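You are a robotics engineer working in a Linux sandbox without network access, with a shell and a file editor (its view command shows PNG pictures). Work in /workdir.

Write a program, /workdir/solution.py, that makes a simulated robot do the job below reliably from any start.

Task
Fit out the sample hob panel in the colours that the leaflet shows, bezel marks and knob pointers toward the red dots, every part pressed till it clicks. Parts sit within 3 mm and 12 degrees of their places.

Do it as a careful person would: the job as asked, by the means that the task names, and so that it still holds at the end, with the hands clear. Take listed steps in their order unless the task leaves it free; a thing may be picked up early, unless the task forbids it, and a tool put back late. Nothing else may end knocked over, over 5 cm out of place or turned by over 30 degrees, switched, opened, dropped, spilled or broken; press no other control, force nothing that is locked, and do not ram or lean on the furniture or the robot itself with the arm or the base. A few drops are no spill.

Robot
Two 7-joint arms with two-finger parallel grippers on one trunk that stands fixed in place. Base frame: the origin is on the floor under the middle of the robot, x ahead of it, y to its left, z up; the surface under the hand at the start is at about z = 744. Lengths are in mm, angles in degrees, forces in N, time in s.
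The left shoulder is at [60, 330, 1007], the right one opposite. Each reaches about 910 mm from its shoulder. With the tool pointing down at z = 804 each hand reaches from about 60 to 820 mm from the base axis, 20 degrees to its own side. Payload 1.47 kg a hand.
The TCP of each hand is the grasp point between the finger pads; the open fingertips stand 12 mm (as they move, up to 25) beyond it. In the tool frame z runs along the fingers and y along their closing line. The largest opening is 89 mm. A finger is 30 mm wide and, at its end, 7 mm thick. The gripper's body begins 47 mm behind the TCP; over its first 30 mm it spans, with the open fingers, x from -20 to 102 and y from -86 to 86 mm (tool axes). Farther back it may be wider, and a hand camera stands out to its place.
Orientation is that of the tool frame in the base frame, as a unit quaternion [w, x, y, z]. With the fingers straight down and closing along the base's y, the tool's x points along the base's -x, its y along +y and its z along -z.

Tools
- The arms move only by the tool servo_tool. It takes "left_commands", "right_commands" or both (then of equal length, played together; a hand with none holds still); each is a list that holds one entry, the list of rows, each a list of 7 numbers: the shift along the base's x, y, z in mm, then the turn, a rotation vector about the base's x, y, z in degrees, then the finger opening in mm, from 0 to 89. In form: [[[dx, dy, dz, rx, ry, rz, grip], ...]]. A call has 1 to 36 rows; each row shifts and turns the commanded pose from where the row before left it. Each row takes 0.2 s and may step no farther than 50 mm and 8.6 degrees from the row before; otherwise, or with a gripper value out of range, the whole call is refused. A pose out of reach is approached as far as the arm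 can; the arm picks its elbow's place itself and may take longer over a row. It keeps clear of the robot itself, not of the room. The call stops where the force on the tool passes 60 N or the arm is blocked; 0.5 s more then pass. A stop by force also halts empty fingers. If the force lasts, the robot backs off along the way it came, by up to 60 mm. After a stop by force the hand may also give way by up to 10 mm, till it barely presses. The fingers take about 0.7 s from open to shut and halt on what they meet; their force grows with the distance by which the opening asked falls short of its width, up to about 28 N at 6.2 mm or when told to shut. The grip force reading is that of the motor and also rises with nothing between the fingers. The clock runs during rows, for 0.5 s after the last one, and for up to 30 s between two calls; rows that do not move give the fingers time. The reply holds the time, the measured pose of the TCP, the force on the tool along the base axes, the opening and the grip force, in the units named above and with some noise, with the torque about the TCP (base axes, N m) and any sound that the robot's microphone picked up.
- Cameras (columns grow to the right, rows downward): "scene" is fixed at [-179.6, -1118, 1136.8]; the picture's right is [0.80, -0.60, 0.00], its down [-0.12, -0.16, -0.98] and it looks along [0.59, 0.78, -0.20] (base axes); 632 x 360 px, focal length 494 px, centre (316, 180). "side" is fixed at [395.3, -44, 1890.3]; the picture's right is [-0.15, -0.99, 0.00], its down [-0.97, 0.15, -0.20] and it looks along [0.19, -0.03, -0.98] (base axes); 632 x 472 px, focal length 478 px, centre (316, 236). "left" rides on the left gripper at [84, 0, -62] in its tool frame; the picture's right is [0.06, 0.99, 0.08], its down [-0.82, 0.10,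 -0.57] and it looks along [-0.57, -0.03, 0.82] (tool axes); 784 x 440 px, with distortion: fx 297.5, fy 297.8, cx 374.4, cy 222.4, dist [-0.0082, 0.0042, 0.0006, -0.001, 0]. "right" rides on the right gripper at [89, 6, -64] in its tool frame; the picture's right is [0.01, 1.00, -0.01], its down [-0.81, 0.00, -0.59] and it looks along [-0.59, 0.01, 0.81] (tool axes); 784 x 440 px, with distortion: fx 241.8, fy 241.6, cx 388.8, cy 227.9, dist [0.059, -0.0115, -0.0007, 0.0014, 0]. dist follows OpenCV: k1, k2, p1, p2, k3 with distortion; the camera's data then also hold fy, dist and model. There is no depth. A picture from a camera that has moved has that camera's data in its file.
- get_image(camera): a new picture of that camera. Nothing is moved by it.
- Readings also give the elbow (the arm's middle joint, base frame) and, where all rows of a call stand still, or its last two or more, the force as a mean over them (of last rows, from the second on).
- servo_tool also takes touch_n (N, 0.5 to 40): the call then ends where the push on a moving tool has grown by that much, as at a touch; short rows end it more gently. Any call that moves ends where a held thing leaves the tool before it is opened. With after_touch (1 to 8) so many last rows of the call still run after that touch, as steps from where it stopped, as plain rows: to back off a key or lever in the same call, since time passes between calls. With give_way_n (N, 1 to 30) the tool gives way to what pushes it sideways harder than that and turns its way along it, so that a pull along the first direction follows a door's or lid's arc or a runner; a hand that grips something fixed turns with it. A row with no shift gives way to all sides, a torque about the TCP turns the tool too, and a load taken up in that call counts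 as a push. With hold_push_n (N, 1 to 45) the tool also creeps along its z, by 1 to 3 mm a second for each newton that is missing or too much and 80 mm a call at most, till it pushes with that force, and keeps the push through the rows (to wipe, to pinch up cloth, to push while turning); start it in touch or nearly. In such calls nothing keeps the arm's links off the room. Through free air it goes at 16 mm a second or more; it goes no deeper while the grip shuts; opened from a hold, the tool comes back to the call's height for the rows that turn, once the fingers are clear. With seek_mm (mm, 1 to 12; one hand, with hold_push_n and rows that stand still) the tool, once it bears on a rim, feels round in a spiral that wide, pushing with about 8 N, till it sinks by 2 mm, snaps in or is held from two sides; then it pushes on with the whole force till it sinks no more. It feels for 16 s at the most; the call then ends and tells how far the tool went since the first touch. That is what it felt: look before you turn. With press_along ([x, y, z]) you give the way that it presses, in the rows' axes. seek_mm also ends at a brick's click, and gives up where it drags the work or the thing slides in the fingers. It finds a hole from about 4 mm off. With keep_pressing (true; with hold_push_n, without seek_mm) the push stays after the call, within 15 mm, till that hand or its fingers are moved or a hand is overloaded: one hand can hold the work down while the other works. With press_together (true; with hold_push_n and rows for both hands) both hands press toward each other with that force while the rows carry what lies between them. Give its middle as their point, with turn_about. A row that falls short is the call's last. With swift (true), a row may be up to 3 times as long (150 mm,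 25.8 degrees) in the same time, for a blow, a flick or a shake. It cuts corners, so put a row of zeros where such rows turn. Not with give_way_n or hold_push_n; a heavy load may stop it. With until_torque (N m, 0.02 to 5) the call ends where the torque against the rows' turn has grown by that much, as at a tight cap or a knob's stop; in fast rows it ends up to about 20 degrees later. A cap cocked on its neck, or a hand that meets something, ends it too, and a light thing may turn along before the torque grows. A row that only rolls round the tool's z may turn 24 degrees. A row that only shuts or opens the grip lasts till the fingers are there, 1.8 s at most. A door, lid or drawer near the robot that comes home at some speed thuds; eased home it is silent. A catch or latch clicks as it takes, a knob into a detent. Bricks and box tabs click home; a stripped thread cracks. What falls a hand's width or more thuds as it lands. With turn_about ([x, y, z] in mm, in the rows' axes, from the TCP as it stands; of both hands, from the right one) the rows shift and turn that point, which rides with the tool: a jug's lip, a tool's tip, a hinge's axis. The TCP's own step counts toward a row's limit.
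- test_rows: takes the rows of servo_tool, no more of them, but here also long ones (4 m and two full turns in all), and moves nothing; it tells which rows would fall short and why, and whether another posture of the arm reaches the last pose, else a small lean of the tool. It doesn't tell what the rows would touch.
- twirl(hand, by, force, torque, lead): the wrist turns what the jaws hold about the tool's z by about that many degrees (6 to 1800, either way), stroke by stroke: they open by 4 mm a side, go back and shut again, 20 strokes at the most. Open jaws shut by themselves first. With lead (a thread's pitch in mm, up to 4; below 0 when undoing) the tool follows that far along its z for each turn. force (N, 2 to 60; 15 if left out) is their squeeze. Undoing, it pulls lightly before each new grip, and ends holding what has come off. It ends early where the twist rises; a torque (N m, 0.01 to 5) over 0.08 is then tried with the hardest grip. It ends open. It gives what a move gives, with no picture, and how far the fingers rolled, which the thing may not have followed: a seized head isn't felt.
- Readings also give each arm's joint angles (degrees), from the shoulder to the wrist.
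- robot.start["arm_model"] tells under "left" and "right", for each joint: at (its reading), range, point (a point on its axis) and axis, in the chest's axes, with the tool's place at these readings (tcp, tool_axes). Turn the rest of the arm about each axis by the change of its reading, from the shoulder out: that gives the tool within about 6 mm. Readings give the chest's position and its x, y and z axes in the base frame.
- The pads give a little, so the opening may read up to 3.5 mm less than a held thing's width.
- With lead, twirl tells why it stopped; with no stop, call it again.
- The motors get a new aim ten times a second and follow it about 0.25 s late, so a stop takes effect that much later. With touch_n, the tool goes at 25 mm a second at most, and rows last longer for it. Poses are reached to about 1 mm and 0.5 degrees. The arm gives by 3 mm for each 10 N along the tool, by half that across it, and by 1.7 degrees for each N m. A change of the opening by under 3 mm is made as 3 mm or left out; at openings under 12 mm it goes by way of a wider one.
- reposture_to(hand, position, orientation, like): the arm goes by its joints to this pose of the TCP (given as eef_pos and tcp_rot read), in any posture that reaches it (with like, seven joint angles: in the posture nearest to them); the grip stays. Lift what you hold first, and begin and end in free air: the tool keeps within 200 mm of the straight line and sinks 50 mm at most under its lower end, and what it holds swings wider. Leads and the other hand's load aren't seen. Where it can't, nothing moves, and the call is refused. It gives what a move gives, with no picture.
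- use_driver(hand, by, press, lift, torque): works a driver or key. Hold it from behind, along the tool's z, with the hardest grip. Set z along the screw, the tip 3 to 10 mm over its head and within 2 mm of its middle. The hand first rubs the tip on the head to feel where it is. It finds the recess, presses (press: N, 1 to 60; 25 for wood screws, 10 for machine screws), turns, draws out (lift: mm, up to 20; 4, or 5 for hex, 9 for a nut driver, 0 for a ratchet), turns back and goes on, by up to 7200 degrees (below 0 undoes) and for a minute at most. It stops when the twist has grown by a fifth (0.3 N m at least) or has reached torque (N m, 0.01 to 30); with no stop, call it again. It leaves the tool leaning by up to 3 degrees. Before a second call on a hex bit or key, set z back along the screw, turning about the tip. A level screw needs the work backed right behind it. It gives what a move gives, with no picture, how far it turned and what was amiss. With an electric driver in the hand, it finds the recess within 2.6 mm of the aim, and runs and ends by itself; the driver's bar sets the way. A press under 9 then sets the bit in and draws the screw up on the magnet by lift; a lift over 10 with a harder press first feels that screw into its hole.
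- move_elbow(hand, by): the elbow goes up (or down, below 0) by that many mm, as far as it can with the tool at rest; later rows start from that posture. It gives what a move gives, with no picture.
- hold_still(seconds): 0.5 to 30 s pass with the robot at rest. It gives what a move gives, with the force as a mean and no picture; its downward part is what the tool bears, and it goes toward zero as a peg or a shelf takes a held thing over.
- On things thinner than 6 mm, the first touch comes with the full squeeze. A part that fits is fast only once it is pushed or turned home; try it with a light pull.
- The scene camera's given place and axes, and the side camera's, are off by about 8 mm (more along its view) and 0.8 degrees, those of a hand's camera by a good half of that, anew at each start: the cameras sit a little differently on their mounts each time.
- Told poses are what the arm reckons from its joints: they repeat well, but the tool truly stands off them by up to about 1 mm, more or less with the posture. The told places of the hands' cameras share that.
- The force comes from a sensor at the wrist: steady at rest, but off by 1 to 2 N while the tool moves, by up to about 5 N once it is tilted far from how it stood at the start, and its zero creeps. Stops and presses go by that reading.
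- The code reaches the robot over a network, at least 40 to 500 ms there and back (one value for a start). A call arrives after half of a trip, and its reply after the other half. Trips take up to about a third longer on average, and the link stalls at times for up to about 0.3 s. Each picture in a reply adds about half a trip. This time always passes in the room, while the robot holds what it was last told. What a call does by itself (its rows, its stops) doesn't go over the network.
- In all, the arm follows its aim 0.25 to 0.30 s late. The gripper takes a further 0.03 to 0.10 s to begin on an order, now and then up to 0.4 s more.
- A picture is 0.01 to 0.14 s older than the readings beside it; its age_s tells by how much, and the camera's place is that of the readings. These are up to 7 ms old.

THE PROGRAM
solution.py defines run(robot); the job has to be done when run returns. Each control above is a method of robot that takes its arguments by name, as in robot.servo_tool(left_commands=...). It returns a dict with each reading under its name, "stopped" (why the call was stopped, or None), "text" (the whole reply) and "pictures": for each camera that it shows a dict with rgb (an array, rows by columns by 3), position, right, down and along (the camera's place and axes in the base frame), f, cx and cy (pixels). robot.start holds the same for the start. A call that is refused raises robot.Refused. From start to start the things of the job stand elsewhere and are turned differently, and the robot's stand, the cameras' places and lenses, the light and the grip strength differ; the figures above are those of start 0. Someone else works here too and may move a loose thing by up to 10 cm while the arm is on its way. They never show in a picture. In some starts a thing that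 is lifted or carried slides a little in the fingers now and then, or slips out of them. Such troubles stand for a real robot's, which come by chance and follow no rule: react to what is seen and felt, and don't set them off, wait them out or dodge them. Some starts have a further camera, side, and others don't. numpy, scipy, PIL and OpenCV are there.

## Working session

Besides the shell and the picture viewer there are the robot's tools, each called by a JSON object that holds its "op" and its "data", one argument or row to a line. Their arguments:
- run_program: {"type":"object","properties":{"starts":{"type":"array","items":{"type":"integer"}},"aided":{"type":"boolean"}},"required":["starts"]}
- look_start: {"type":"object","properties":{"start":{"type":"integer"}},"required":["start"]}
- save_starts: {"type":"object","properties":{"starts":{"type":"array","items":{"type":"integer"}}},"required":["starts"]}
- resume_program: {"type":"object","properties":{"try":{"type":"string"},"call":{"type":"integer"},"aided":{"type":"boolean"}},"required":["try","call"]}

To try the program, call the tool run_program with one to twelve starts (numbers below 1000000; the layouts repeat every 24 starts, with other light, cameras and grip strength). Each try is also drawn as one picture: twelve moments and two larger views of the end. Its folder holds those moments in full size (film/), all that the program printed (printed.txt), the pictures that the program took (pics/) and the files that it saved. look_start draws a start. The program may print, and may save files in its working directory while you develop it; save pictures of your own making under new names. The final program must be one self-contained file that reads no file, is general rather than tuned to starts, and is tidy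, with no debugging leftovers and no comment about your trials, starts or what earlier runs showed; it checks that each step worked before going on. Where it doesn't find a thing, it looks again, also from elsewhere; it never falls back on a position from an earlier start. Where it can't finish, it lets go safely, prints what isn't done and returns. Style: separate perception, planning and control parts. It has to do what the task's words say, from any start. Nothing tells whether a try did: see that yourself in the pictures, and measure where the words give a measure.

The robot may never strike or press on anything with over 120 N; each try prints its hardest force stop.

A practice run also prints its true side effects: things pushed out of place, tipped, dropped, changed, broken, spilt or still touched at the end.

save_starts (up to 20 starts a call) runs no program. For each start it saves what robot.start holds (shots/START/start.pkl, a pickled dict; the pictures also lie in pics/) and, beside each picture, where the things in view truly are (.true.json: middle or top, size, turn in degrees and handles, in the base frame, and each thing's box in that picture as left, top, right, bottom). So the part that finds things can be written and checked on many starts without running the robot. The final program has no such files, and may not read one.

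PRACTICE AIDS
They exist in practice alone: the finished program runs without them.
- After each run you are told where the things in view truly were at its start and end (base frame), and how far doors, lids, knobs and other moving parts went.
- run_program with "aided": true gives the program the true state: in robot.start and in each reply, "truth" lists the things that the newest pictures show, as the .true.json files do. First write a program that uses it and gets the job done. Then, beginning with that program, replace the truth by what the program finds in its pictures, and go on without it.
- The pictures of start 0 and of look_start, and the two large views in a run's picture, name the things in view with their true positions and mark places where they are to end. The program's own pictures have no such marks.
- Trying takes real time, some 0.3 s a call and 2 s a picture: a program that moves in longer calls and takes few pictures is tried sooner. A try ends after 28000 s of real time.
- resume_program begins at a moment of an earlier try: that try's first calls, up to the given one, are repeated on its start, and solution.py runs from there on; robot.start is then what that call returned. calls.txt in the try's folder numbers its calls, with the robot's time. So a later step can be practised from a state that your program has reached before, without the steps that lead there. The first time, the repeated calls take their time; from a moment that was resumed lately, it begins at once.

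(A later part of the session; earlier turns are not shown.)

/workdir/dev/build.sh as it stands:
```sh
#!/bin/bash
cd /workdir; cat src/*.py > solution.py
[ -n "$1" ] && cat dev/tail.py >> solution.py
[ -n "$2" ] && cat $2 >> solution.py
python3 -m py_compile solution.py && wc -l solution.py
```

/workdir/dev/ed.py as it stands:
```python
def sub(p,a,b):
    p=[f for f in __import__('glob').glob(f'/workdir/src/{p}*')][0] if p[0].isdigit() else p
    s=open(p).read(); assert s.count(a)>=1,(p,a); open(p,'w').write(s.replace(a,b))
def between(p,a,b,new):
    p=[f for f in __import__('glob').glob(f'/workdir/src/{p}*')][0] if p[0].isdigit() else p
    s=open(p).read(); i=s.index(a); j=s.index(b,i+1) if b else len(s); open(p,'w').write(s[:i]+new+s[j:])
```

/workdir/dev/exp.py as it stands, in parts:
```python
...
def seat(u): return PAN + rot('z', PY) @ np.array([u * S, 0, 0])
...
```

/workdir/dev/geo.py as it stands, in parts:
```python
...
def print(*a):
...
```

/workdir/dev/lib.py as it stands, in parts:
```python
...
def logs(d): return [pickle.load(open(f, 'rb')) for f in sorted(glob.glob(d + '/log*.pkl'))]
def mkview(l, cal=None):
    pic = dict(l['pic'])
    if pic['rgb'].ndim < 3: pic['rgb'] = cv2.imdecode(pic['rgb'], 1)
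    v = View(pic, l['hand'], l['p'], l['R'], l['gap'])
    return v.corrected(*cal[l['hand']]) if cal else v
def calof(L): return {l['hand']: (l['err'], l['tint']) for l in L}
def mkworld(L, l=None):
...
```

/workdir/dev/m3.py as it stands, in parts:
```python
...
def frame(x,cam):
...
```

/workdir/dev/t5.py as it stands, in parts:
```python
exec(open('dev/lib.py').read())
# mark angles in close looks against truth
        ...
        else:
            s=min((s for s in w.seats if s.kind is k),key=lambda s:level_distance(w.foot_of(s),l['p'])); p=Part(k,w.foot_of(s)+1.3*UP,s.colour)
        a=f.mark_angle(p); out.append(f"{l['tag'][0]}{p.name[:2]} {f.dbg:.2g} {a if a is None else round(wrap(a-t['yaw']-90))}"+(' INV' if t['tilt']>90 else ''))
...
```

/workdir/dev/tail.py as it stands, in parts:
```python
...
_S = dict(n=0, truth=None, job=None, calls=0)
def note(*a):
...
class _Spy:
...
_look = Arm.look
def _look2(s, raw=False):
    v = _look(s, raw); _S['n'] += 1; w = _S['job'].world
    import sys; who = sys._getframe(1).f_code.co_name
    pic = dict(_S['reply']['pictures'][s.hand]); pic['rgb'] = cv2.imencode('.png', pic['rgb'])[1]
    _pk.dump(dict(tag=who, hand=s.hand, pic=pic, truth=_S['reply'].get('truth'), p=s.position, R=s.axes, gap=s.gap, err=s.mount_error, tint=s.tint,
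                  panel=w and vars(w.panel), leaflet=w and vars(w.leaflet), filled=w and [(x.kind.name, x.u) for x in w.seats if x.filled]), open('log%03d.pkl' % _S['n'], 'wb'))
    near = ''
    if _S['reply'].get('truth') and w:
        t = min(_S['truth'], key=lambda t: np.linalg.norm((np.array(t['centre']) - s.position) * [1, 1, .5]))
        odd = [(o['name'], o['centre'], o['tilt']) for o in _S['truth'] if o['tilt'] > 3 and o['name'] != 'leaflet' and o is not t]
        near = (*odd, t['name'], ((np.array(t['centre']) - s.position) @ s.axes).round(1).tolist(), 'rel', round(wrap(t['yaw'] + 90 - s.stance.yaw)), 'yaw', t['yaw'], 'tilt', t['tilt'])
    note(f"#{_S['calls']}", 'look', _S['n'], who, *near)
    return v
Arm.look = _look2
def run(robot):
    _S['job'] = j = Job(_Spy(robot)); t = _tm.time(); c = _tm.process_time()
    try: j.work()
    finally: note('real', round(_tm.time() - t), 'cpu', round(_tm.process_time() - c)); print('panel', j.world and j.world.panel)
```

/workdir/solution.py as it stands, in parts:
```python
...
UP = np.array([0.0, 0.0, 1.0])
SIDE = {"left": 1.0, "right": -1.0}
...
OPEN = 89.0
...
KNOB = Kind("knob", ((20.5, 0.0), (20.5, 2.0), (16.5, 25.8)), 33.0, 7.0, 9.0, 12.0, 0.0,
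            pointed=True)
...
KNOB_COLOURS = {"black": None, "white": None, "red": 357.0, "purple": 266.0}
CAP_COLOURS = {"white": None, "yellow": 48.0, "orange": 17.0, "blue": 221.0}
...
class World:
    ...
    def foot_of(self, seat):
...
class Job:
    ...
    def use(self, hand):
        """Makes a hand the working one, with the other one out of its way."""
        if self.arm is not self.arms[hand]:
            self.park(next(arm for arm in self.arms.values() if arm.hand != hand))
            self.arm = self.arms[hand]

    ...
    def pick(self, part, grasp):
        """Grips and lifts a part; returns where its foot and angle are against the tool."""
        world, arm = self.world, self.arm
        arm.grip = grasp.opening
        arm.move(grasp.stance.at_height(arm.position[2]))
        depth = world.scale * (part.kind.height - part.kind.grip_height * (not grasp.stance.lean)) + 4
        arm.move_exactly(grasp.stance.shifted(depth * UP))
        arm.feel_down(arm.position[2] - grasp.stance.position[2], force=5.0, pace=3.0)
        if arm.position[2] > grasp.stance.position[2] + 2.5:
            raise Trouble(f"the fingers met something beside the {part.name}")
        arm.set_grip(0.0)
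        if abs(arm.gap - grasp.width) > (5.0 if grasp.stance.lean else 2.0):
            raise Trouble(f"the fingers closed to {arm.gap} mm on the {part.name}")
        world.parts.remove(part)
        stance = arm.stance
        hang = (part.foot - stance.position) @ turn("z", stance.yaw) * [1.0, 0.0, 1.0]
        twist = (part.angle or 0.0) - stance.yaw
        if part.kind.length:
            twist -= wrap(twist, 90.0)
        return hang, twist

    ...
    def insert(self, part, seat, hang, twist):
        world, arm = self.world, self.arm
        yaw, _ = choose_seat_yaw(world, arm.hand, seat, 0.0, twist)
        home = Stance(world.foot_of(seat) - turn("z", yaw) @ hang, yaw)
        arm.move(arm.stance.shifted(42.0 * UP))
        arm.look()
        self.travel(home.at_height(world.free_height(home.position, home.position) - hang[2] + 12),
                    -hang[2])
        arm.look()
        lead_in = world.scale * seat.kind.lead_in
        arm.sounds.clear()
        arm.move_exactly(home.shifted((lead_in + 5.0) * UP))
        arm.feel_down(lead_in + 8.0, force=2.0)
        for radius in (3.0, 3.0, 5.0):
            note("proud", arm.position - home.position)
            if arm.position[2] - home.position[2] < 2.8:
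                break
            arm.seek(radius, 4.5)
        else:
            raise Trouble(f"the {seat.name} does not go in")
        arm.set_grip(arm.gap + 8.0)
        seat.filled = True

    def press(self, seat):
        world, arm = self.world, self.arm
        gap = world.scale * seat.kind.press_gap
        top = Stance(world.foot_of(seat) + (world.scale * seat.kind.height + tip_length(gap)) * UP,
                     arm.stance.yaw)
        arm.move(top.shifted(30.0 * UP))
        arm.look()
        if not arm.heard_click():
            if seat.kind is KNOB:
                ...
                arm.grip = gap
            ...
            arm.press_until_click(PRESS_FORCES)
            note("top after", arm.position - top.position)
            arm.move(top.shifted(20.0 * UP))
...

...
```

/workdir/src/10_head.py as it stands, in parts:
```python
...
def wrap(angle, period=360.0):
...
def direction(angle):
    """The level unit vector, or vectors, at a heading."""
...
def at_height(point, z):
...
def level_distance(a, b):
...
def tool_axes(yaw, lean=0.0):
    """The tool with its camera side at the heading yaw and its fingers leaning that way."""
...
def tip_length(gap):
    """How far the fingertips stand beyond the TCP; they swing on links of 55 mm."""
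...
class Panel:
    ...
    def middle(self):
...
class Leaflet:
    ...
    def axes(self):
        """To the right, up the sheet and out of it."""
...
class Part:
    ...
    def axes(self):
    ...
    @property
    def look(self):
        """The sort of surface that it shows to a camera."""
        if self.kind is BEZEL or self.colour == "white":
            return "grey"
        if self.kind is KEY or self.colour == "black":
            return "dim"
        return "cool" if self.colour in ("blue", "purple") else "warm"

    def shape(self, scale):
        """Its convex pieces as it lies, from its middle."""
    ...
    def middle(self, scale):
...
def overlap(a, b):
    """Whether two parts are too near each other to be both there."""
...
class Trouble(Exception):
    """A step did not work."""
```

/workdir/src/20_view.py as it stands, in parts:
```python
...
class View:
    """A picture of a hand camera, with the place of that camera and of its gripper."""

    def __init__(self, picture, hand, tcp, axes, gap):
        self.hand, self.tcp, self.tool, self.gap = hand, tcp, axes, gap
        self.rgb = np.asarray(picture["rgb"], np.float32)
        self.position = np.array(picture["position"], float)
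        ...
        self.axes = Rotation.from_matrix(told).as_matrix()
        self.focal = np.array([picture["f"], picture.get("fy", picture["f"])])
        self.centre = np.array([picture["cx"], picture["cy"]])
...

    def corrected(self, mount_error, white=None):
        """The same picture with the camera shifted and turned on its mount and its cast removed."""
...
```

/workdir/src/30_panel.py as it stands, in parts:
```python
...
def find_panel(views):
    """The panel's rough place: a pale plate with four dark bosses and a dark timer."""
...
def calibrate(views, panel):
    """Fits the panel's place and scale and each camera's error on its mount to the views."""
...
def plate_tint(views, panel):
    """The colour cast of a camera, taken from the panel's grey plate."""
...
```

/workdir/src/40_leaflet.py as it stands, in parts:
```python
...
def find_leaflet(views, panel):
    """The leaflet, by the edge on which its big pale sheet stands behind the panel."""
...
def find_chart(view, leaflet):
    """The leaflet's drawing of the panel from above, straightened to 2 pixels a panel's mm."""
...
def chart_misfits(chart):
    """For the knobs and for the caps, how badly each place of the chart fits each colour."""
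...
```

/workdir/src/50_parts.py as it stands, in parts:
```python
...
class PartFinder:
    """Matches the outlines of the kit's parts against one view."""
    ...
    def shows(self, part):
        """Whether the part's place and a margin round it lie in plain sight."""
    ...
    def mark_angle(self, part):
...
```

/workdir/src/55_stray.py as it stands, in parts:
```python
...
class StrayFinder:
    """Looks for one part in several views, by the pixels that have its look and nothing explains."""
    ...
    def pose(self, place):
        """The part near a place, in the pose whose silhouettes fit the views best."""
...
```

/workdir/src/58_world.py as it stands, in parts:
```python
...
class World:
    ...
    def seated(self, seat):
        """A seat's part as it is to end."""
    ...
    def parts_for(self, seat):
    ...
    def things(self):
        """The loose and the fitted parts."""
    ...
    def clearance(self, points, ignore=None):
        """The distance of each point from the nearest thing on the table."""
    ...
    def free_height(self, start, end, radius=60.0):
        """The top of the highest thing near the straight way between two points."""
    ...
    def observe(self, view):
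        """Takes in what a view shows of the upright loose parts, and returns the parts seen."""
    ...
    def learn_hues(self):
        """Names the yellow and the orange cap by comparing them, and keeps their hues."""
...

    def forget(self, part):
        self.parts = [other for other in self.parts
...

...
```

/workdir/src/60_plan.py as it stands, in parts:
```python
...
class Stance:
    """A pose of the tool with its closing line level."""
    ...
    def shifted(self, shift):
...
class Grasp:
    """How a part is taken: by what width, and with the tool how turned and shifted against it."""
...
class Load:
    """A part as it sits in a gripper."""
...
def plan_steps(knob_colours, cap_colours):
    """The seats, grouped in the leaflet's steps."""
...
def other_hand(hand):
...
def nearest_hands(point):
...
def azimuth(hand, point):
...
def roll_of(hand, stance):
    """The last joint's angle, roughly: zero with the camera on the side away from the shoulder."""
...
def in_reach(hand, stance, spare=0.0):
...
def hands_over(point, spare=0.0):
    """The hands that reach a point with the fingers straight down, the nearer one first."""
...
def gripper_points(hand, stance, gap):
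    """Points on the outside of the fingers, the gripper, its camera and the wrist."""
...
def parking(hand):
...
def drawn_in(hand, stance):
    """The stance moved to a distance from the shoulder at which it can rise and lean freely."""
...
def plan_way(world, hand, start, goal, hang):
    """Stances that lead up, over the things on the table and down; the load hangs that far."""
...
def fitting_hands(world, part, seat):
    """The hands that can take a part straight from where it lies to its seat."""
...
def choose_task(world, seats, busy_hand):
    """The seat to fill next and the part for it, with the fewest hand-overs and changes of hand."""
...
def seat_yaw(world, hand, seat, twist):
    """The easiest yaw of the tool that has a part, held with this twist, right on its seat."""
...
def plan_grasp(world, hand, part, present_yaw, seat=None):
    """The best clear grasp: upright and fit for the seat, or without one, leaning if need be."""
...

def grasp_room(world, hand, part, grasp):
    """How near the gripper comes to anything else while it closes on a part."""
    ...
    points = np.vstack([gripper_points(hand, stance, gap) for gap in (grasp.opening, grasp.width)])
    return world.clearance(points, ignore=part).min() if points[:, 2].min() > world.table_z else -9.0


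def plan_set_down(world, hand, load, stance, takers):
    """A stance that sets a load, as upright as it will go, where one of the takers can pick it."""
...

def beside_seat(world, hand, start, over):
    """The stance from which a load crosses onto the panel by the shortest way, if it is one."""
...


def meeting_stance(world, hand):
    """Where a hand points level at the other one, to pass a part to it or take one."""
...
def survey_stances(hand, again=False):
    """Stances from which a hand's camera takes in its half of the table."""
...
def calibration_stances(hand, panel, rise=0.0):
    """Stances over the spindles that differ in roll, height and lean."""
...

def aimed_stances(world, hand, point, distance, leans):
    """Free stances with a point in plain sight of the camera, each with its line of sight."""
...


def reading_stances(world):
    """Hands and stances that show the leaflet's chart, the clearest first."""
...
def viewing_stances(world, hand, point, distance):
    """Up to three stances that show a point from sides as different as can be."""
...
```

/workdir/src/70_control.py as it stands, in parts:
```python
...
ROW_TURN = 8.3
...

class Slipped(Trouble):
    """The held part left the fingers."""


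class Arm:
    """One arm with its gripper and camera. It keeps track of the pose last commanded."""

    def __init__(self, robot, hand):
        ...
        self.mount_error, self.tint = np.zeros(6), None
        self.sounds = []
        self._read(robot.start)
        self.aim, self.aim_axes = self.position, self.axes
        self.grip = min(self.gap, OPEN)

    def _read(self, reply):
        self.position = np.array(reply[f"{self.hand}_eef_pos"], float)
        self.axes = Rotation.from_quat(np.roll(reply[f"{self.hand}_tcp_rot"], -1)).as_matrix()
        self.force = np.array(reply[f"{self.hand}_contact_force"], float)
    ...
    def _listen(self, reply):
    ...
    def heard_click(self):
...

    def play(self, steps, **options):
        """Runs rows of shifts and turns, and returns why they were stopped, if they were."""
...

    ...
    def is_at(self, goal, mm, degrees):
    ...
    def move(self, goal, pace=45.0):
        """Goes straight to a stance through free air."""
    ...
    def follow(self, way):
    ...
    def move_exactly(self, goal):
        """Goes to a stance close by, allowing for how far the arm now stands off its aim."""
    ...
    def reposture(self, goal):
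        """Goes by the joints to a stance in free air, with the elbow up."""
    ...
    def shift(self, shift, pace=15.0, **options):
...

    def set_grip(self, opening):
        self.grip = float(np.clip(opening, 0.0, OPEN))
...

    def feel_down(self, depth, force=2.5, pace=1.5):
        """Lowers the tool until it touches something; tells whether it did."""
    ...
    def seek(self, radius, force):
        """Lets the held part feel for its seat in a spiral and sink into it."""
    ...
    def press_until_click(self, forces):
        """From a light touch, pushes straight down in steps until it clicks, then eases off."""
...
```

```bash
cd /workdir && python3 - <<'E'
exec(open('/workdir/dev/ed.py').read())
between('70','class Slipped','class Arm','')
sub('10','''    """A step did not work."""

''','''    """A step did not work."""


class Gone(Trouble):
    """A part is no longer where it stood."""

''')
sub('70','''        self.sounds = []
        self._read(robot.start)
''','''        self.load, self.sounds = None, []
        self._read(robot.start)
        view = View(robot.start["pictures"][hand], hand, self.gap)
        self.tool_in_camera = (self.position - view.position) @ view.axes, view.axes.T @ self.axes
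''')
between('70','    def look(self','    def play','''    def look(self):
        """A picture of the hand's camera, once the arm has come to rest."""
        time.sleep(0.25)
        reply = self.robot.get_image(camera=self.hand)
        self._listen(reply)
        view = View(reply["pictures"][self.hand], self.hand, self.gap, *self.tool_in_camera)
        return view.corrected(self.mount_error, self.tint)

''')
sub('70','''            self.aim, self.aim_axes = self.position, self.axes
        return stopped
''','''            self.aim, self.aim_axes = self.position, self.axes
        if self.load and self.gap < 5.0:
            name, self.load = self.load.part.name, None
            raise Trouble(f"the {name} has slipped out of the fingers")
        return stopped
''')
between('70','    def set_grip','    def feel_down','''    def rotate(self, vector):
        count = int(np.linalg.norm(vector) / ROW_TURN) + 1
        if self.play([[0.0, 0.0, 0.0, *(np.asarray(vector) / count)]] * count):
            raise Trouble(f"the {self.hand} hand can't turn")

    def set_grip(self, opening):
        self.grip = float(np.clip(opening, 0.0, OPEN))
        self.play([np.zeros(6)])

    def release(self, by):
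        self.load = None
        self.set_grip(self.gap + by)

    def is_held_sideways(self):
        """Whether the load is stopped both ways along the closing line, as it is in its seat."""
        zero = self.force
        for way in (self.axes[:, 1], -self.axes[:, 1]):
            self.play([[*(3.5 * way), 0.0, 0.0, 0.0], np.zeros(6)])
            push = (zero - self.force) @ way
            self.play([[*(-3.5 * way), 0.0, 0.0, 0.0]])
            if push < 1.8:
                return False
        return True

''')
sub('20','''    def __init__(self, picture, hand, tcp, axes, gap):
        self.hand, self.tcp, self.tool, self.gap = hand, tcp, axes, gap
''','''    def __init__(self, picture, hand, gap, tcp=np.zeros(3), tool=np.eye(3)):
        """The TCP and the tool's axes are given in the camera's frame."""
        self.hand, self.gap = hand, gap
''')
sub('20','''        self.focal = np''','''        self.tcp, self.tool = self.position + self.axes @ tcp, self.axes @ tool
        self.focal = np''')
sub('dev/lib.py',"v = View(pic, l['hand'], l['p'], l['R'], l['gap'])","v = View(pic, l['hand'], l['gap']); v.tcp, v.tool = l['p'], l['R']")
sub('dev/tail.py',"def _look2(s, raw=False):\n    v = _look(s, raw);","def _look2(s):\n    v = _look(s);")
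sub('dev/tail.py',"p=s.position, R=s.axes","p=v.tcp, R=v.tool, parts=w and [dict(vars(p), kind=p.kind.name) for p in w.parts], wanted=_S.get('wanted')")
sub('dev/tail.py',"(np.array(t['centre']) - s.position) @ s.axes","(np.array(t['centre']) - v.tcp) @ v.tool")
sub('dev/t5.py','w.foot_of(s)','w.seated(s).foot')
E
cat > src/80_job.py <<'E'
# ======================================================================================
# The job
# ======================================================================================

PRESS_FORCES = (10.0, 18.0, 26.0, 34.0, 42.0, 48.0, 53.0)
MAX_TROUBLES = 10  # with one seat, before it is given up
MAX_MARK_ERROR = 5.0


class Job:
    def __init__(self, robot):
        self.arms = {hand: Arm(robot, hand) for hand in SIDE}
        self.arm = None    # the one at work; the other is parked
        self.world = None
        self.part = None   # the one being handled

    # ---- Moving about ----

    def use(self, hand):
        """Makes a hand the working one, with the other one out of its way."""
        self.park(self.arms[other_hand(hand)])
        self.arm = self.arms[hand]
        if self.world and self.arm.wound_up and not self.arm.load:
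            high = drawn_in(hand, self.arm.stance).at_height(self.world.table_z + 170.0)
            self.travel(high)
            self.arm.reposture(high)

    def park(self, arm):
        goal = parking(arm.hand)
        if not arm.is_at(goal, 20.0, 10.0):
            if self.world:
                self.travel(goal, arm)
            if arm.wound_up or not self.world:
                arm.reposture(goal)

    def travel(self, goal, arm=None):
        arm = arm or self.arm
        hang = 30.0
        if arm.load:
            hang = max(hang, *(-arm.load.hang(end.axes)[2] for end in (arm, goal)))
        hang += max(abs(goal.lean), abs(arm.stance.lean)) / 4
        if level_distance(arm.position, goal.position) < 25.0 and arm.is_at(goal, 300.0, 25.0):
            arm.follow([goal])
        else:
            arm.follow(plan_way(self.world, arm.hand, arm.stance, goal, hang))

    def tour(self, hand, stances):
        """Pictures from stances that all lie high over the table."""
        self.use(hand)
        self.arm.grip = OPEN
        views = []
        for stance in stances:
            if self.world:
                self.travel(stance)
            else:
                self.arm.move(stance)
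            views.append(self.arm.look())
        return views

    def look_at(self, point, distance):
        """Pictures of a point from several sides."""
        hand = nearest_hands(point)[0]
        stances = viewing_stances(self.world, hand, point, distance)
        return self.tour(hand, stances[::-1 if roll_of(hand, self.arms[hand].stance) > 0 else 1])

    def look_over_table(self, again):
        return [view for hand in SIDE for view in self.tour(hand, survey_stances(hand, again))]

    # ---- Getting to know the table ----

    def survey(self):
        """Finds the panel, the leaflet and the parts, and calibrates the cameras."""
        for arm in self.arms.values():
            self.park(arm)
        views = self.look_over_table(False)
        panel = find_panel(views)
        if not (panel and find_leaflet(views, panel)):
            views += self.look_over_table(True)
            panel = find_panel(views)
        if not panel:
            raise Trouble("the panel can't be found")
        panel = self.calibrate_cameras(views, panel)
        views = [view.corrected(self.arms[view.hand].mount_error, self.arms[view.hand].tint)
                 for view in views]
        leaflet = find_leaflet(views, panel) or find_leaflet(self.look_over_table(True), panel)
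        if not leaflet:
            raise Trouble("the leaflet can't be found")
        note("leaflet", leaflet)
        self.world = World(panel, leaflet)
        for view in views:
            self.world.observe(view)
        self.world.learn_hues()

    def calibrate_cameras(self, far_views, panel):
        views = []
        for rise in (0.0, 40.0, 15.0):
            for hand in reversed(SIDE):
                views += self.tour(hand, calibration_stances(hand, panel, rise))
            panel, errors, counts, miss = calibrate(far_views + views, panel)
            note("cal", panel, errors, counts, miss)
            if min(counts.values()) >= 24 and miss < 0.6:
                break
        else:
            raise Trouble("the panel's marks can't be made out")
        for hand, arm in self.arms.items():
            arm.mount_error = errors[hand]
            arm.tint = plate_tint([view.corrected(errors[hand]) for view in views
                                   if view.hand == hand], panel)
        return panel

    def read_leaflet(self):
        """The steps of the job, with the colours that the leaflet's chart shows."""
        misfits, leads = 0.0, [0.0]
        for hand, stance in reading_stances(self.world):
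            chart = find_chart(self.tour(hand, [stance])[0], self.world.leaflet)
            self.arm.move(drawn_in(hand, stance.shifted(60.0 * self.world.leaflet.axes[:, 2])))
            if chart is not None:
                misfits = misfits + chart_misfits(chart)
                colours, leads = zip(*map(best_order, misfits, (KNOB_COLOURS, CAP_COLOURS)))
                note("read", hand, stance, colours, leads)
                if min(leads) > 0.25:
                    break
        if min(leads) < 0.05:
            raise Trouble("the leaflet can't be read")
        return plan_steps(*colours)

    def inspect(self, wanted, place):
        """Looks closely at what lies at a place; tells whether it is the wanted part."""
        note("inspect", wanted.name, place)
        views = self.look_at(place, 175.0) or self.look_at(place, 260.0)
        finder = StrayFinder(views, self.world, wanted)
        for nearer in finder.places(place, 50.0)[:1] if views else []:
            part = finder.pose(nearer)
            note("pose", part)
            if part.score > 0.35:
                self.world.add(part)
                return True
        return False

    def search(self, seat, near=None, may_be_tipped=False):
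        """Looks for a seat's part: round the place where it was lost, then all over the table."""
        world, wanted = self.world, self.world.seated(seat)
        known = list(world.parts)
        looks = [functools.partial(self.look_over_table, again) for again in (True, False)]
        if near is not None:
            looks.insert(0, functools.partial(self.look_at, at_height(near, world.table_z), 290.0))
        for look in looks:
            views = look()
            for view in views:
                world.observe(view)
            found = world.take_unaccounted(wanted, known)
            upright = [part for part in found if part.name == wanted.name and part.score > 0.62
                       and not (part.kind.pointed and part.angle is None)]
            if upright and not may_be_tipped:
                world.add(max(upright, key=lambda part: part.score))
                return
            places = StrayFinder(views, world, wanted).places(world.panel.middle, 680.0)
            if any(self.inspect(wanted, place) for place in places[:3]):
                return
        seat.troubles += MAX_TROUBLES // 2

    # ---- Taking a part and putting it down ----

    def approach(self, seat=None):
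        """Hovers by the part until a close look confirms it; returns a grasp, if there is one."""
        world, arm = self.world, self.arm
        for _ in range(5):
            before = self.part
            grasp = plan_grasp(world, arm.hand, before, arm.stance.yaw, seat)
            if grasp is None:
                return None
            hover = grasp.stance(before).at_height(max(before.middle(world.scale)[2] + 64.0,
                                                       world.table_z + 72.0))
            arm.grip = min(grasp.opening + 10.0, OPEN)
            if before.tilt or before.foot[2] > world.table_z + 1.0:
                self.travel(hover)
                return grasp
            self.travel(hover_stance(world, arm.hand, hover, arm.grip))
            seen = [part for part in world.observe(arm.look()) if part.name == before.name]
            self.part = min(seen, key=lambda part: level_distance(part.foot, before.foot),
                            default=before)
            if self.part is before or not overlap(self.part, before):
                self.part = before
                raise Gone(f"the {before.name} is not where it was")
            if self.part.kind.pointed and self.part.angle is None:
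                raise Trouble(f"the {before.name} shows no mark")
            turned = wrap(grasp.stance(self.part).yaw - hover.yaw)
            if abs(turned) < 12.0 and grasp_room(world, arm.hand, self.part, grasp) > min(
                    grasp_room(world, arm.hand, before, grasp, self.part) - 1.0, 1.0):
                return grasp
        raise Trouble(f"the {self.part.name} can't be made out")

    def pick(self, grasp):
        world, arm, part = self.world, self.arm, self.part
        stance = grasp.stance(part)
        depth = 2 * (part.middle(world.scale) - part.foot)[2] - grasp.tip_height + 4.0
        arm.grip = grasp.opening
        arm.move(stance.at_height(arm.position[2]))
        arm.move_exactly(stance.shifted(depth * UP))
        arm.feel_down(arm.position[2] - stance.position[2], force=5.0, pace=3.0)
        if arm.position[2] > stance.position[2] + (5.0 if part.tipped else 2.5):
            raise Trouble(f"the fingers met something by the {part.name}")
        arm.set_grip(0.0)
        if arm.gap < 5.0:
            raise Gone(f"the {part.name} is not between the fingers")
        if abs(arm.gap - grasp.width) > (10.0 if stance.lean or part.tipped else 2.0):
            raise Trouble(f"the fingers closed to {arm.gap} mm on the {part.name}")
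        world.forget(part)
        arm.load = Load(part, world.scale, arm.stance)

    def put_down(self, takers):
        """Sets the load on a free spot of the table, and returns it as it should stand there."""
        world, arm, load = self.world, self.arm, self.arm.load
        down = plan_set_down(world, arm.hand, load, arm.stance, takers)
        self.travel(down.shifted(45.0 * UP))
        arm.move(down.shifted(10.0 * UP))
        arm.feel_down(18.0)
        foot = at_height(arm.position + load.hang(arm.axes), world.table_z)
        arm.release(max(2 * world.scale * load.part.kind.radius - arm.gap, 0.0) + 12.0)
        arm.move(down.shifted(50.0 * UP))
        angle = None if load.part.angle is None else down.yaw - load.twist
        return replace(load.part, foot=foot, angle=angle)

    def pass_over(self):
        """Passes an upturned load to the other hand, which takes it by its top."""
        world, giver, taker = self.world, self.arm, self.arms[other_hand(self.arm.hand)]
        load, kind = giver.load, giver.load.part.kind
        for arm in (giver, taker):
            meeting = meeting_stance(world, arm.hand)
            self.travel(drawn_in(arm.hand, arm.stance).at_height(meeting.position[2]), arm)
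            arm.grip = 0.0
            arm.move(meeting)
        taker.rotate([0.0, 90.0, 0.0])
        ahead, back = taker.axes[:, 2], taker.position
        try:
            top = giver.position + giver.axes @ [load.middle[0], 0.0, load.points[:, 2].max()]
            for _ in range(2):
                taker.shift(top - (tip_length(0.0) + 9.0) * ahead - taker.position)
            if not taker.shift(14.0 * ahead, 1.0, touch_n=2.0):
                raise Trouble(f"the {taker.hand} hand does not find the {load.part.name}")
            width = np.ptp(load.points[:, 0])
            grip_at = taker.position + ahead * (tip_length(0.0) - tip_length(width)
                                                + world.scale * kind.top_grip)
            taker.shift(-4.0 * ahead)
            for short in (0.0, 0.8, 1.6):
                taker.set_grip(max(width + 12.0, 38.0))
                for _ in range(2):
                    taker.shift(grip_at - short * ahead - taker.position, 3.0)
                taker.set_grip(0.0)
                if -3.0 < taker.gap - width < (0.9 if width < 30.0 else 5.0):
                    break
            else:
                taker.set_grip(max(width + 12.0, 38.0))
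                raise Trouble(f"the {taker.hand} hand gets no hold on the {load.part.name}")
            giver.release(16.0)
            hang = tip_length(width) + world.scale * (kind.height - kind.top_grip)
            upright = replace(load.part, foot=-hang * UP, angle=load.twist + 90.0, tilt=0.0)
            taker.load = Load(upright, world.scale, Stance(np.zeros(3), 0.0))
        finally:
            taker.shift(back - taker.position)
            taker.rotate([0.0, -90.0, 0.0])
        self.use(taker.hand)

    def bring_near(self, seat):
        """Moves the part to where it can be taken for its seat, and rights it on the way."""
        grasp = None
        for hand in nearest_hands(self.part.foot):
            if not grasp and plan_grasp(self.world, hand, self.part, 0.0):
                self.use(hand)
                grasp = self.approach()
        if not grasp:
            raise Trouble(f"the {self.part.name} can't be gripped")
        lay_well = not self.part.tilt and self.part.foot[2] < self.world.table_z + 1.0
        self.pick(grasp)
        if self.part.tilt == 180.0 and not grasp.lean:
            self.pass_over()
        self.part = self.put_down(hands_over(self.world.seated(seat).foot))
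        if lay_well:
            self.world.add(self.part)
        elif not self.inspect(self.part, self.part.foot + 10.0 * UP):
            raise Trouble(f"the {self.part.name} has rolled away")

    # ---- Fitting a part ----

    def insert(self, seat):
        """Lets the load into its seat and leaves it there."""
        world, arm = self.world, self.arm
        yaw = seat_yaw(world, arm.hand, seat, arm.load.twist)
        hang = arm.load.hang(tool_axes(yaw))
        home = Stance(world.seated(seat).foot - hang, yaw)
        over = home.at_height(world.free_height(home.position, home.position) + max(-hang[2], 30) + 14)
        for stance in beside_seat(world, arm.hand, arm.stance, over) + [over]:
            self.travel(stance)
        lead_in = world.scale * seat.kind.lead_in
        arm.sounds.clear()
        arm.move_exactly(home.shifted((lead_in + 7.0) * UP))
        arm.feel_down(lead_in + 10.0, force=2.0)
        for radius in (3.0, 5.0, 7.0, None):
            proud = arm.position[2] - home.position[2]
            note("proud", arm.position - home.position)
            on_rim = radius == 3.0 and proud > lead_in - 2.5
            if proud < 2.6 or arm.heard_click() or (not on_rim and arm.is_held_sideways()):
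                break
            if radius is None:
                raise Trouble(f"the {seat.name} does not go in")
            arm.seek(radius, 4.5)
        arm.release(8.0)
        seat.filled = True

    def align(self, seat):
        """Checks that a part's mark points to its red dot, and turns it there if it doesn't."""
        world, arm = self.world, self.arm
        part = world.seated(seat)
        part.foot = part.foot + CLICK_TRAVEL * UP
        width = world.scale * part.kind.width
        grasp = Grasp(0.0, 0.0, width, 5.0, world.scale * part.kind.grip_height, 0.0)
        above = grasp.stance(part).shifted((world.scale * part.kind.height + 24.0) * UP)
        for tries_left in (2, 1, 0):
            arm.move(replace(above, yaw=arm.stance.yaw))
            if part.kind is KNOB:
                arm.follow([replace(above, yaw=part.angle + np.clip(wrap(arm.stance.yaw - part.angle),
                                                                    -40.0, 40.0))])
            angle = PartFinder(arm.look(), world.scale).mark_angle(part)
            if angle is None:
                raise Trouble(f"the {seat.name} shows no mark")
            error = wrap(angle - part.angle)
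            note("mark error", error)
            if abs(error) <= MAX_MARK_ERROR or arm.heard_click():
                return
            if not tries_left or abs(error) > 50.0:
                raise Trouble(f"the {seat.name} points {abs(error):.0f} degrees off")
            grip = replace(grasp, twist=error / 2).stance(part)
            arm.grip = grasp.opening
            arm.move(replace(above, yaw=grip.yaw))
            arm.move_exactly(grip)
            arm.set_grip(0.0)
            arm.rotate([0.0, 0.0, -error])
            arm.release(8.0)

    def press(self, seat):
        """Presses a part that rests in its seat until it clicks."""
        world, arm = self.world, self.arm
        part, gap = world.seated(seat), world.scale * seat.kind.press_gap
        top = Stance(part.foot + (world.scale * part.kind.height + tip_length(gap)) * UP,
                     arm.stance.yaw)
        for _ in range(2):
            if arm.position[2] < top.position[2] + 15.0:
                arm.move(top.shifted(18.0 * UP))
            if arm.heard_click():
                return
            top.yaw = press_yaw(arm.hand, part, top.yaw)
            arm.grip = gap
            arm.move(top.shifted(16.0 * UP))
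            arm.move_exactly(top.shifted(10.0 * UP))
            arm.feel_down(13.0)
            proud = arm.position[2] - top.position[2]
            note("top", arm.position - top.position)
            if not -1.5 < proud < max(world.scale * seat.kind.lead_in - 1.5, 3.5):
                raise Trouble(f"the {seat.name} stands {proud:.1f} mm proud")
            arm.press_until_click(PRESS_FORCES)
            note("top after", arm.position - top.position)
        arm.move(top.shifted(18.0 * UP))
        if not arm.heard_click():
            raise Trouble(f"the {seat.name} does not click")

    def advance(self, seat):
        """Fits the part in its seat, or brings it a step nearer to that."""
        hands = fitting_hands(self.world, self.part, seat)
        for hand in sorted(hands, key=lambda hand: hand != self.arm.hand):
            if plan_grasp(self.world, hand, self.part, 0.0, seat):
                self.use(hand)
                grasp = self.approach(seat)
                if grasp:
                    self.pick(grasp)
                    self.insert(seat)
                    if seat.kind.pointed:
                        self.align(seat)
                    self.press(seat)
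                    seat.clicked = True
                    return
        seat.troubles += 1
        self.bring_near(seat)

    # ---- When something goes wrong ----

    def empty_hands(self):
        """Puts down what a hand holds, opens the fingers and draws them up."""
        for arm in sorted(self.arms.values(), key=lambda arm: not arm.load):
            if arm.load:
                self.use(arm.hand)
                try:
                    self.put_down(SIDE)
                except Trouble:
                    if arm.load:
                        arm.feel_down(arm.position[2] - self.world.table_z, pace=4.0)
                        arm.release(12.0)
            if arm is self.arm:
                if 5.0 < arm.gap and arm.grip < arm.gap - 3.0:
                    arm.release(8.0)
                arm.shift(max(self.world.table_z + 115.0 - arm.position[2], 1.0) * UP)

    def recover(self, seat, trouble):
        """Gets back to a state from which the seat can be tried again."""
        world = self.world
        seat.troubles += 1
        self.empty_hands()
        if seat.filled:
            seat.filled = False
            part = world.seated(seat)
            world.add(replace(part, foot=part.foot + CLICK_TRAVEL * UP, score=1.0))
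        elif self.part:
            world.forget(self.part)
            if world.lacks(seat):
                self.search(seat, self.arm.position, not isinstance(trouble, Gone))

    # ---- The whole of it ----

    def do_step(self, step):
        while seats := [seat for seat in step if not seat.clicked and seat.troubles < MAX_TROUBLES
                        and (seat.under is None or seat.under.clicked)]:
            seat, self.part = choose_task(self.world, seats, self.arm.hand)
            note("===", seat.name, self.part)
            try:
                try:
                    if self.part:
                        self.advance(seat)
                    else:
                        self.search(seat)
                except Trouble as trouble:
                    print(f"Trying again: {trouble}.")
                    note("TROUBLE", trouble)
                    self.recover(seat, trouble)
            except Trouble as trouble:
                print(f"While recovering: {trouble}.")
                note("TROUBLE2", trouble)

    def work(self):
        self.survey()
        steps = self.read_leaflet()
        self.world.seats = [seat for step in steps for seat in step]
        for step in steps:
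            self.do_step(step)

    def finish(self):
        """Clears the hands, and tells what isn't done."""
        seats = self.world.seats if self.world else []
        undone = [seat.name for seat in seats if not seat.clicked] if seats else ["everything"]
        print(f"Not done: {', '.join(undone)}." if undone else "All parts have clicked home.")
        if self.world:
            self.empty_hands()
        for arm in self.arms.values():
            self.park(arm)


def run(robot):
    job = Job(robot)
    for stage in (job.work, job.finish):
        try:
            stage()
        except (Trouble, robot.Refused) as trouble:
            print(f"Stopped: {trouble}.")
E
python3 - <<'E'
exec(open('/workdir/dev/ed.py').read())
sub('58','''    def forget(self''','''    def needed(self, name):
        return sum(not seat.filled and self.seated(seat).name == name for seat in self.seats)

    def lacks(self, seat):
        return len(self.parts_for(seat)) < self.needed(self.seated(seat).name)

    def take_unaccounted(self, wanted, known):
        """Drops and returns the sightings that may be the wanted part, as no other is missed."""
        def trust(part):
            return any(overlap(part, old) for old in known), part.score

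        kept, dropped = [], []
        for part in sorted(self.parts, key=trust, reverse=True):
            room = self.needed(part.name) - sum(other.name == part.name for other in kept)
            if part.name == wanted.name:
                room = (room - 1) * trust(part)[0]
            (kept if room > 0 else dropped).append(part)
        self.parts = kept
        return dropped

    def forget(self''')
sub('60','''def grasp_room(world, hand, part, grasp):''','''def grasp_room(world, hand, part, grasp, ignore=None):''')
sub('60','world.clearance(points, ignore=part).min() if','world.clearance(points, ignore or part).min() if')
sub('60','''def beside_seat(''','''def press_yaw(hand, part, yaw):
    """The yaw nearest to this one at which shut fingers keep off a knob's pointer."""
    if part.kind is not KNOB:
        return yaw
    ahead = azimuth(hand, part.foot)
    return min((part.angle + 75.0, part.angle - 75.0),
               key=lambda option: abs(wrap(option - ahead) - 0.7 * wrap(yaw - ahead)))


def beside_seat(''')
sub('60','''def aimed_stances(''','''def hover_stance(world, hand, above, gap):
    """From over a grasp, drawn back so that the fingers don't hide the part, and clear of things."""
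    back = above.shifted(-20.0 * direction(above.yaw))
    hover = back if not above.lean and in_reach(hand, back) else above
    while min(world.clearance(gripper_points(hand, end.at_height(hover.position[2]), gap)).min()
              for end in (hover, above)) < 10.0:
        hover = hover.shifted(8.0 * UP)
    return hover


def aimed_stances(''')
between('dev/tail.py','def run(robot)',None,'''_run = run; _init = Job.__init__; _sf = StrayFinder.__init__
def _init2(s, r): _S['job'] = s; _init(s, r)
Job.__init__ = _init2
def _sf2(s, views, world, wanted):
    note('STRAY', _S['n'] - len(views) + 1, _S['n'], wanted.name)
    _pk.dump(dict(first=_S['n'] - len(views) + 1, last=_S['n'], kind=wanted.kind.name, colour=wanted.colour, parts=[dict(vars(p), kind=p.kind.name) for p in world.parts]), open('stray%03d.pkl' % _S['n'], 'wb'))
    _sf(s, views, world, wanted)
StrayFinder.__init__ = _sf2
def run(robot):
    t = _tm.time(); c = _tm.process_time()
    try: _run(_Spy(robot))
    finally: note('real', round(_tm.time() - t), 'cpu', round(_tm.process_time() - c)); w = _S['job'].world; print('panel', w and (w.panel.origin, round(w.panel.yaw, 1), round(w.panel.scale, 3)))
''')
E
dev/build.sh dev
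cat > dev/t6.py <<'E'
exec(open('dev/lib.py').read())
# planning smoke test
for d in sorted(glob.glob('runs/01[01]_*')):
    L=logs(d); c=calof(L); w=mkworld(L)
    for l in L[:6]: w.observe(mkview(l,c))
    w.learn_hues(); t=time.time(); R=reading_stances(w)
    print(d,round(time.time()-t,1),[(h[0],s.yaw,s.lean,round(np.linalg.norm(s.position+s.axes@CAMERA-w.leaflet.chart))) for h,s in R[:4]])
    t=time.time(); out=[]
    for p in w.parts:
        h=nearest_hands(p.foot)[0]; g=plan_grasp(w,h,p,0)
        if not g: out.append(f'{p.name} NONE'); continue
        ld=Load(p,w.scale,g.stance(p)); dn=plan_set_down(w,h,ld,g.stance(p),SIDE); vs=viewing_stances(w,h,p.foot,175)
        if g.lean or g.ahead or len(vs)<3: out.append(f'{p.name} L{g.lean:.0f} a{g.ahead:.0f} dn{dn.lean:.0f} v{len(vs)}')
    print('  ',round(time.time()-t,1),out)
E
python3 dev/t6.py
```

```text
2183 solution.py
runs/010_start2 0.2 [('l', 0, 50, 150), ('r', 0, 50, 150), ('l', 0, 50, 175), ('r', 0, 50, 175)]
   1.7 ['white cap L15 a0 dn15 v3']
runs/011_start1 0.1 [('l', 0, 50, 150), ('l', 0, 50, 175), ('l', 0, 50, 210), ('r', 15, 50, 210)]
   1.7 ['timer lens L0 a-6 dn0 v3', 'white cap L15 a0 dn15 v3', 'orange cap L15 a0 dn15 v3', 'black knob L15 a0 dn15 v3', 'purple knob L25 a-6 dn25 v3', 'yellow cap L15 a0 dn15 v3']
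runs/011_start3 0.2 [('l', 0, 50, 150), ('r', 0, 50, 150), ('l', 0, 50, 175), ('r', 0, 50, 175)]
   1.6 ['white cap L25 a-6 dn25 v3', 'blue cap L25 a0 dn25 v3']
runs/011_start4 0.1 [('l', 0, 50, 150), ('l', 0, 50, 175), ('l', 15, 50, 210), ('r', 15, 50, 210)]
   2.0 ['bezel L15 a0 dn15 v3', 'white cap L15 a0 dn15 v3', 'orange cap L15 a0 dn15 v3']
runs/011_start5 0.2 [('r', 0, 50, 150), ('l', -15, 50, 150), ('r', 0, 50, 175), ('l', -15, 50, 175)]
   1.9 ['yellow cap L0 a-6 dn0 v3', 'red knob L25 a0 dn25 v3', 'white knob L15 a0 dn15 v3', 'white cap L15 a0 dn15 v3']
```

```bash
cd /workdir && ls && ls src dev && wc -l src/*.py && cat dev/build.sh
```

```text
__pycache__
dev
pics
runs
shots
solution.py
src
start0
view
dev:
base.py
build.sh
cal0.pkl
cam.py
cs.py
e2.py
ed.py
exp.py
geo.py
inhand.py
leafs.py
lib.py
m1.py
m2.py
m3.py
mont.py
sh.sh
summ.py
t1.py
t2.py
t3.py
t4.py
t5.py
t6.py
tail.py
tr.sh
vc.pkl
x1.py

src:
10_head.py
20_view.py
30_panel.py
40_leaflet.py
50_parts.py
55_stray.py
58_world.py
60_plan.py
70_control.py
80_job.py
  301 src/10_head.py
  126 src/20_view.py
  106 src/30_panel.py
   83 src/40_leaflet.py
  199 src/50_parts.py
  106 src/55_stray.py
  158 src/58_world.py
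  393 src/60_plan.py
  202 src/70_control.py
  461 src/80_job.py
 2135 total
#!/bin/bash
cd /workdir; cat src/*.py > solution.py
[ -n "$1" ] && cat dev/tail.py >> solution.py
[ -n "$2" ] && cat $2 >> solution.py
python3 -m py_compile solution.py && wc -l solution.py
```

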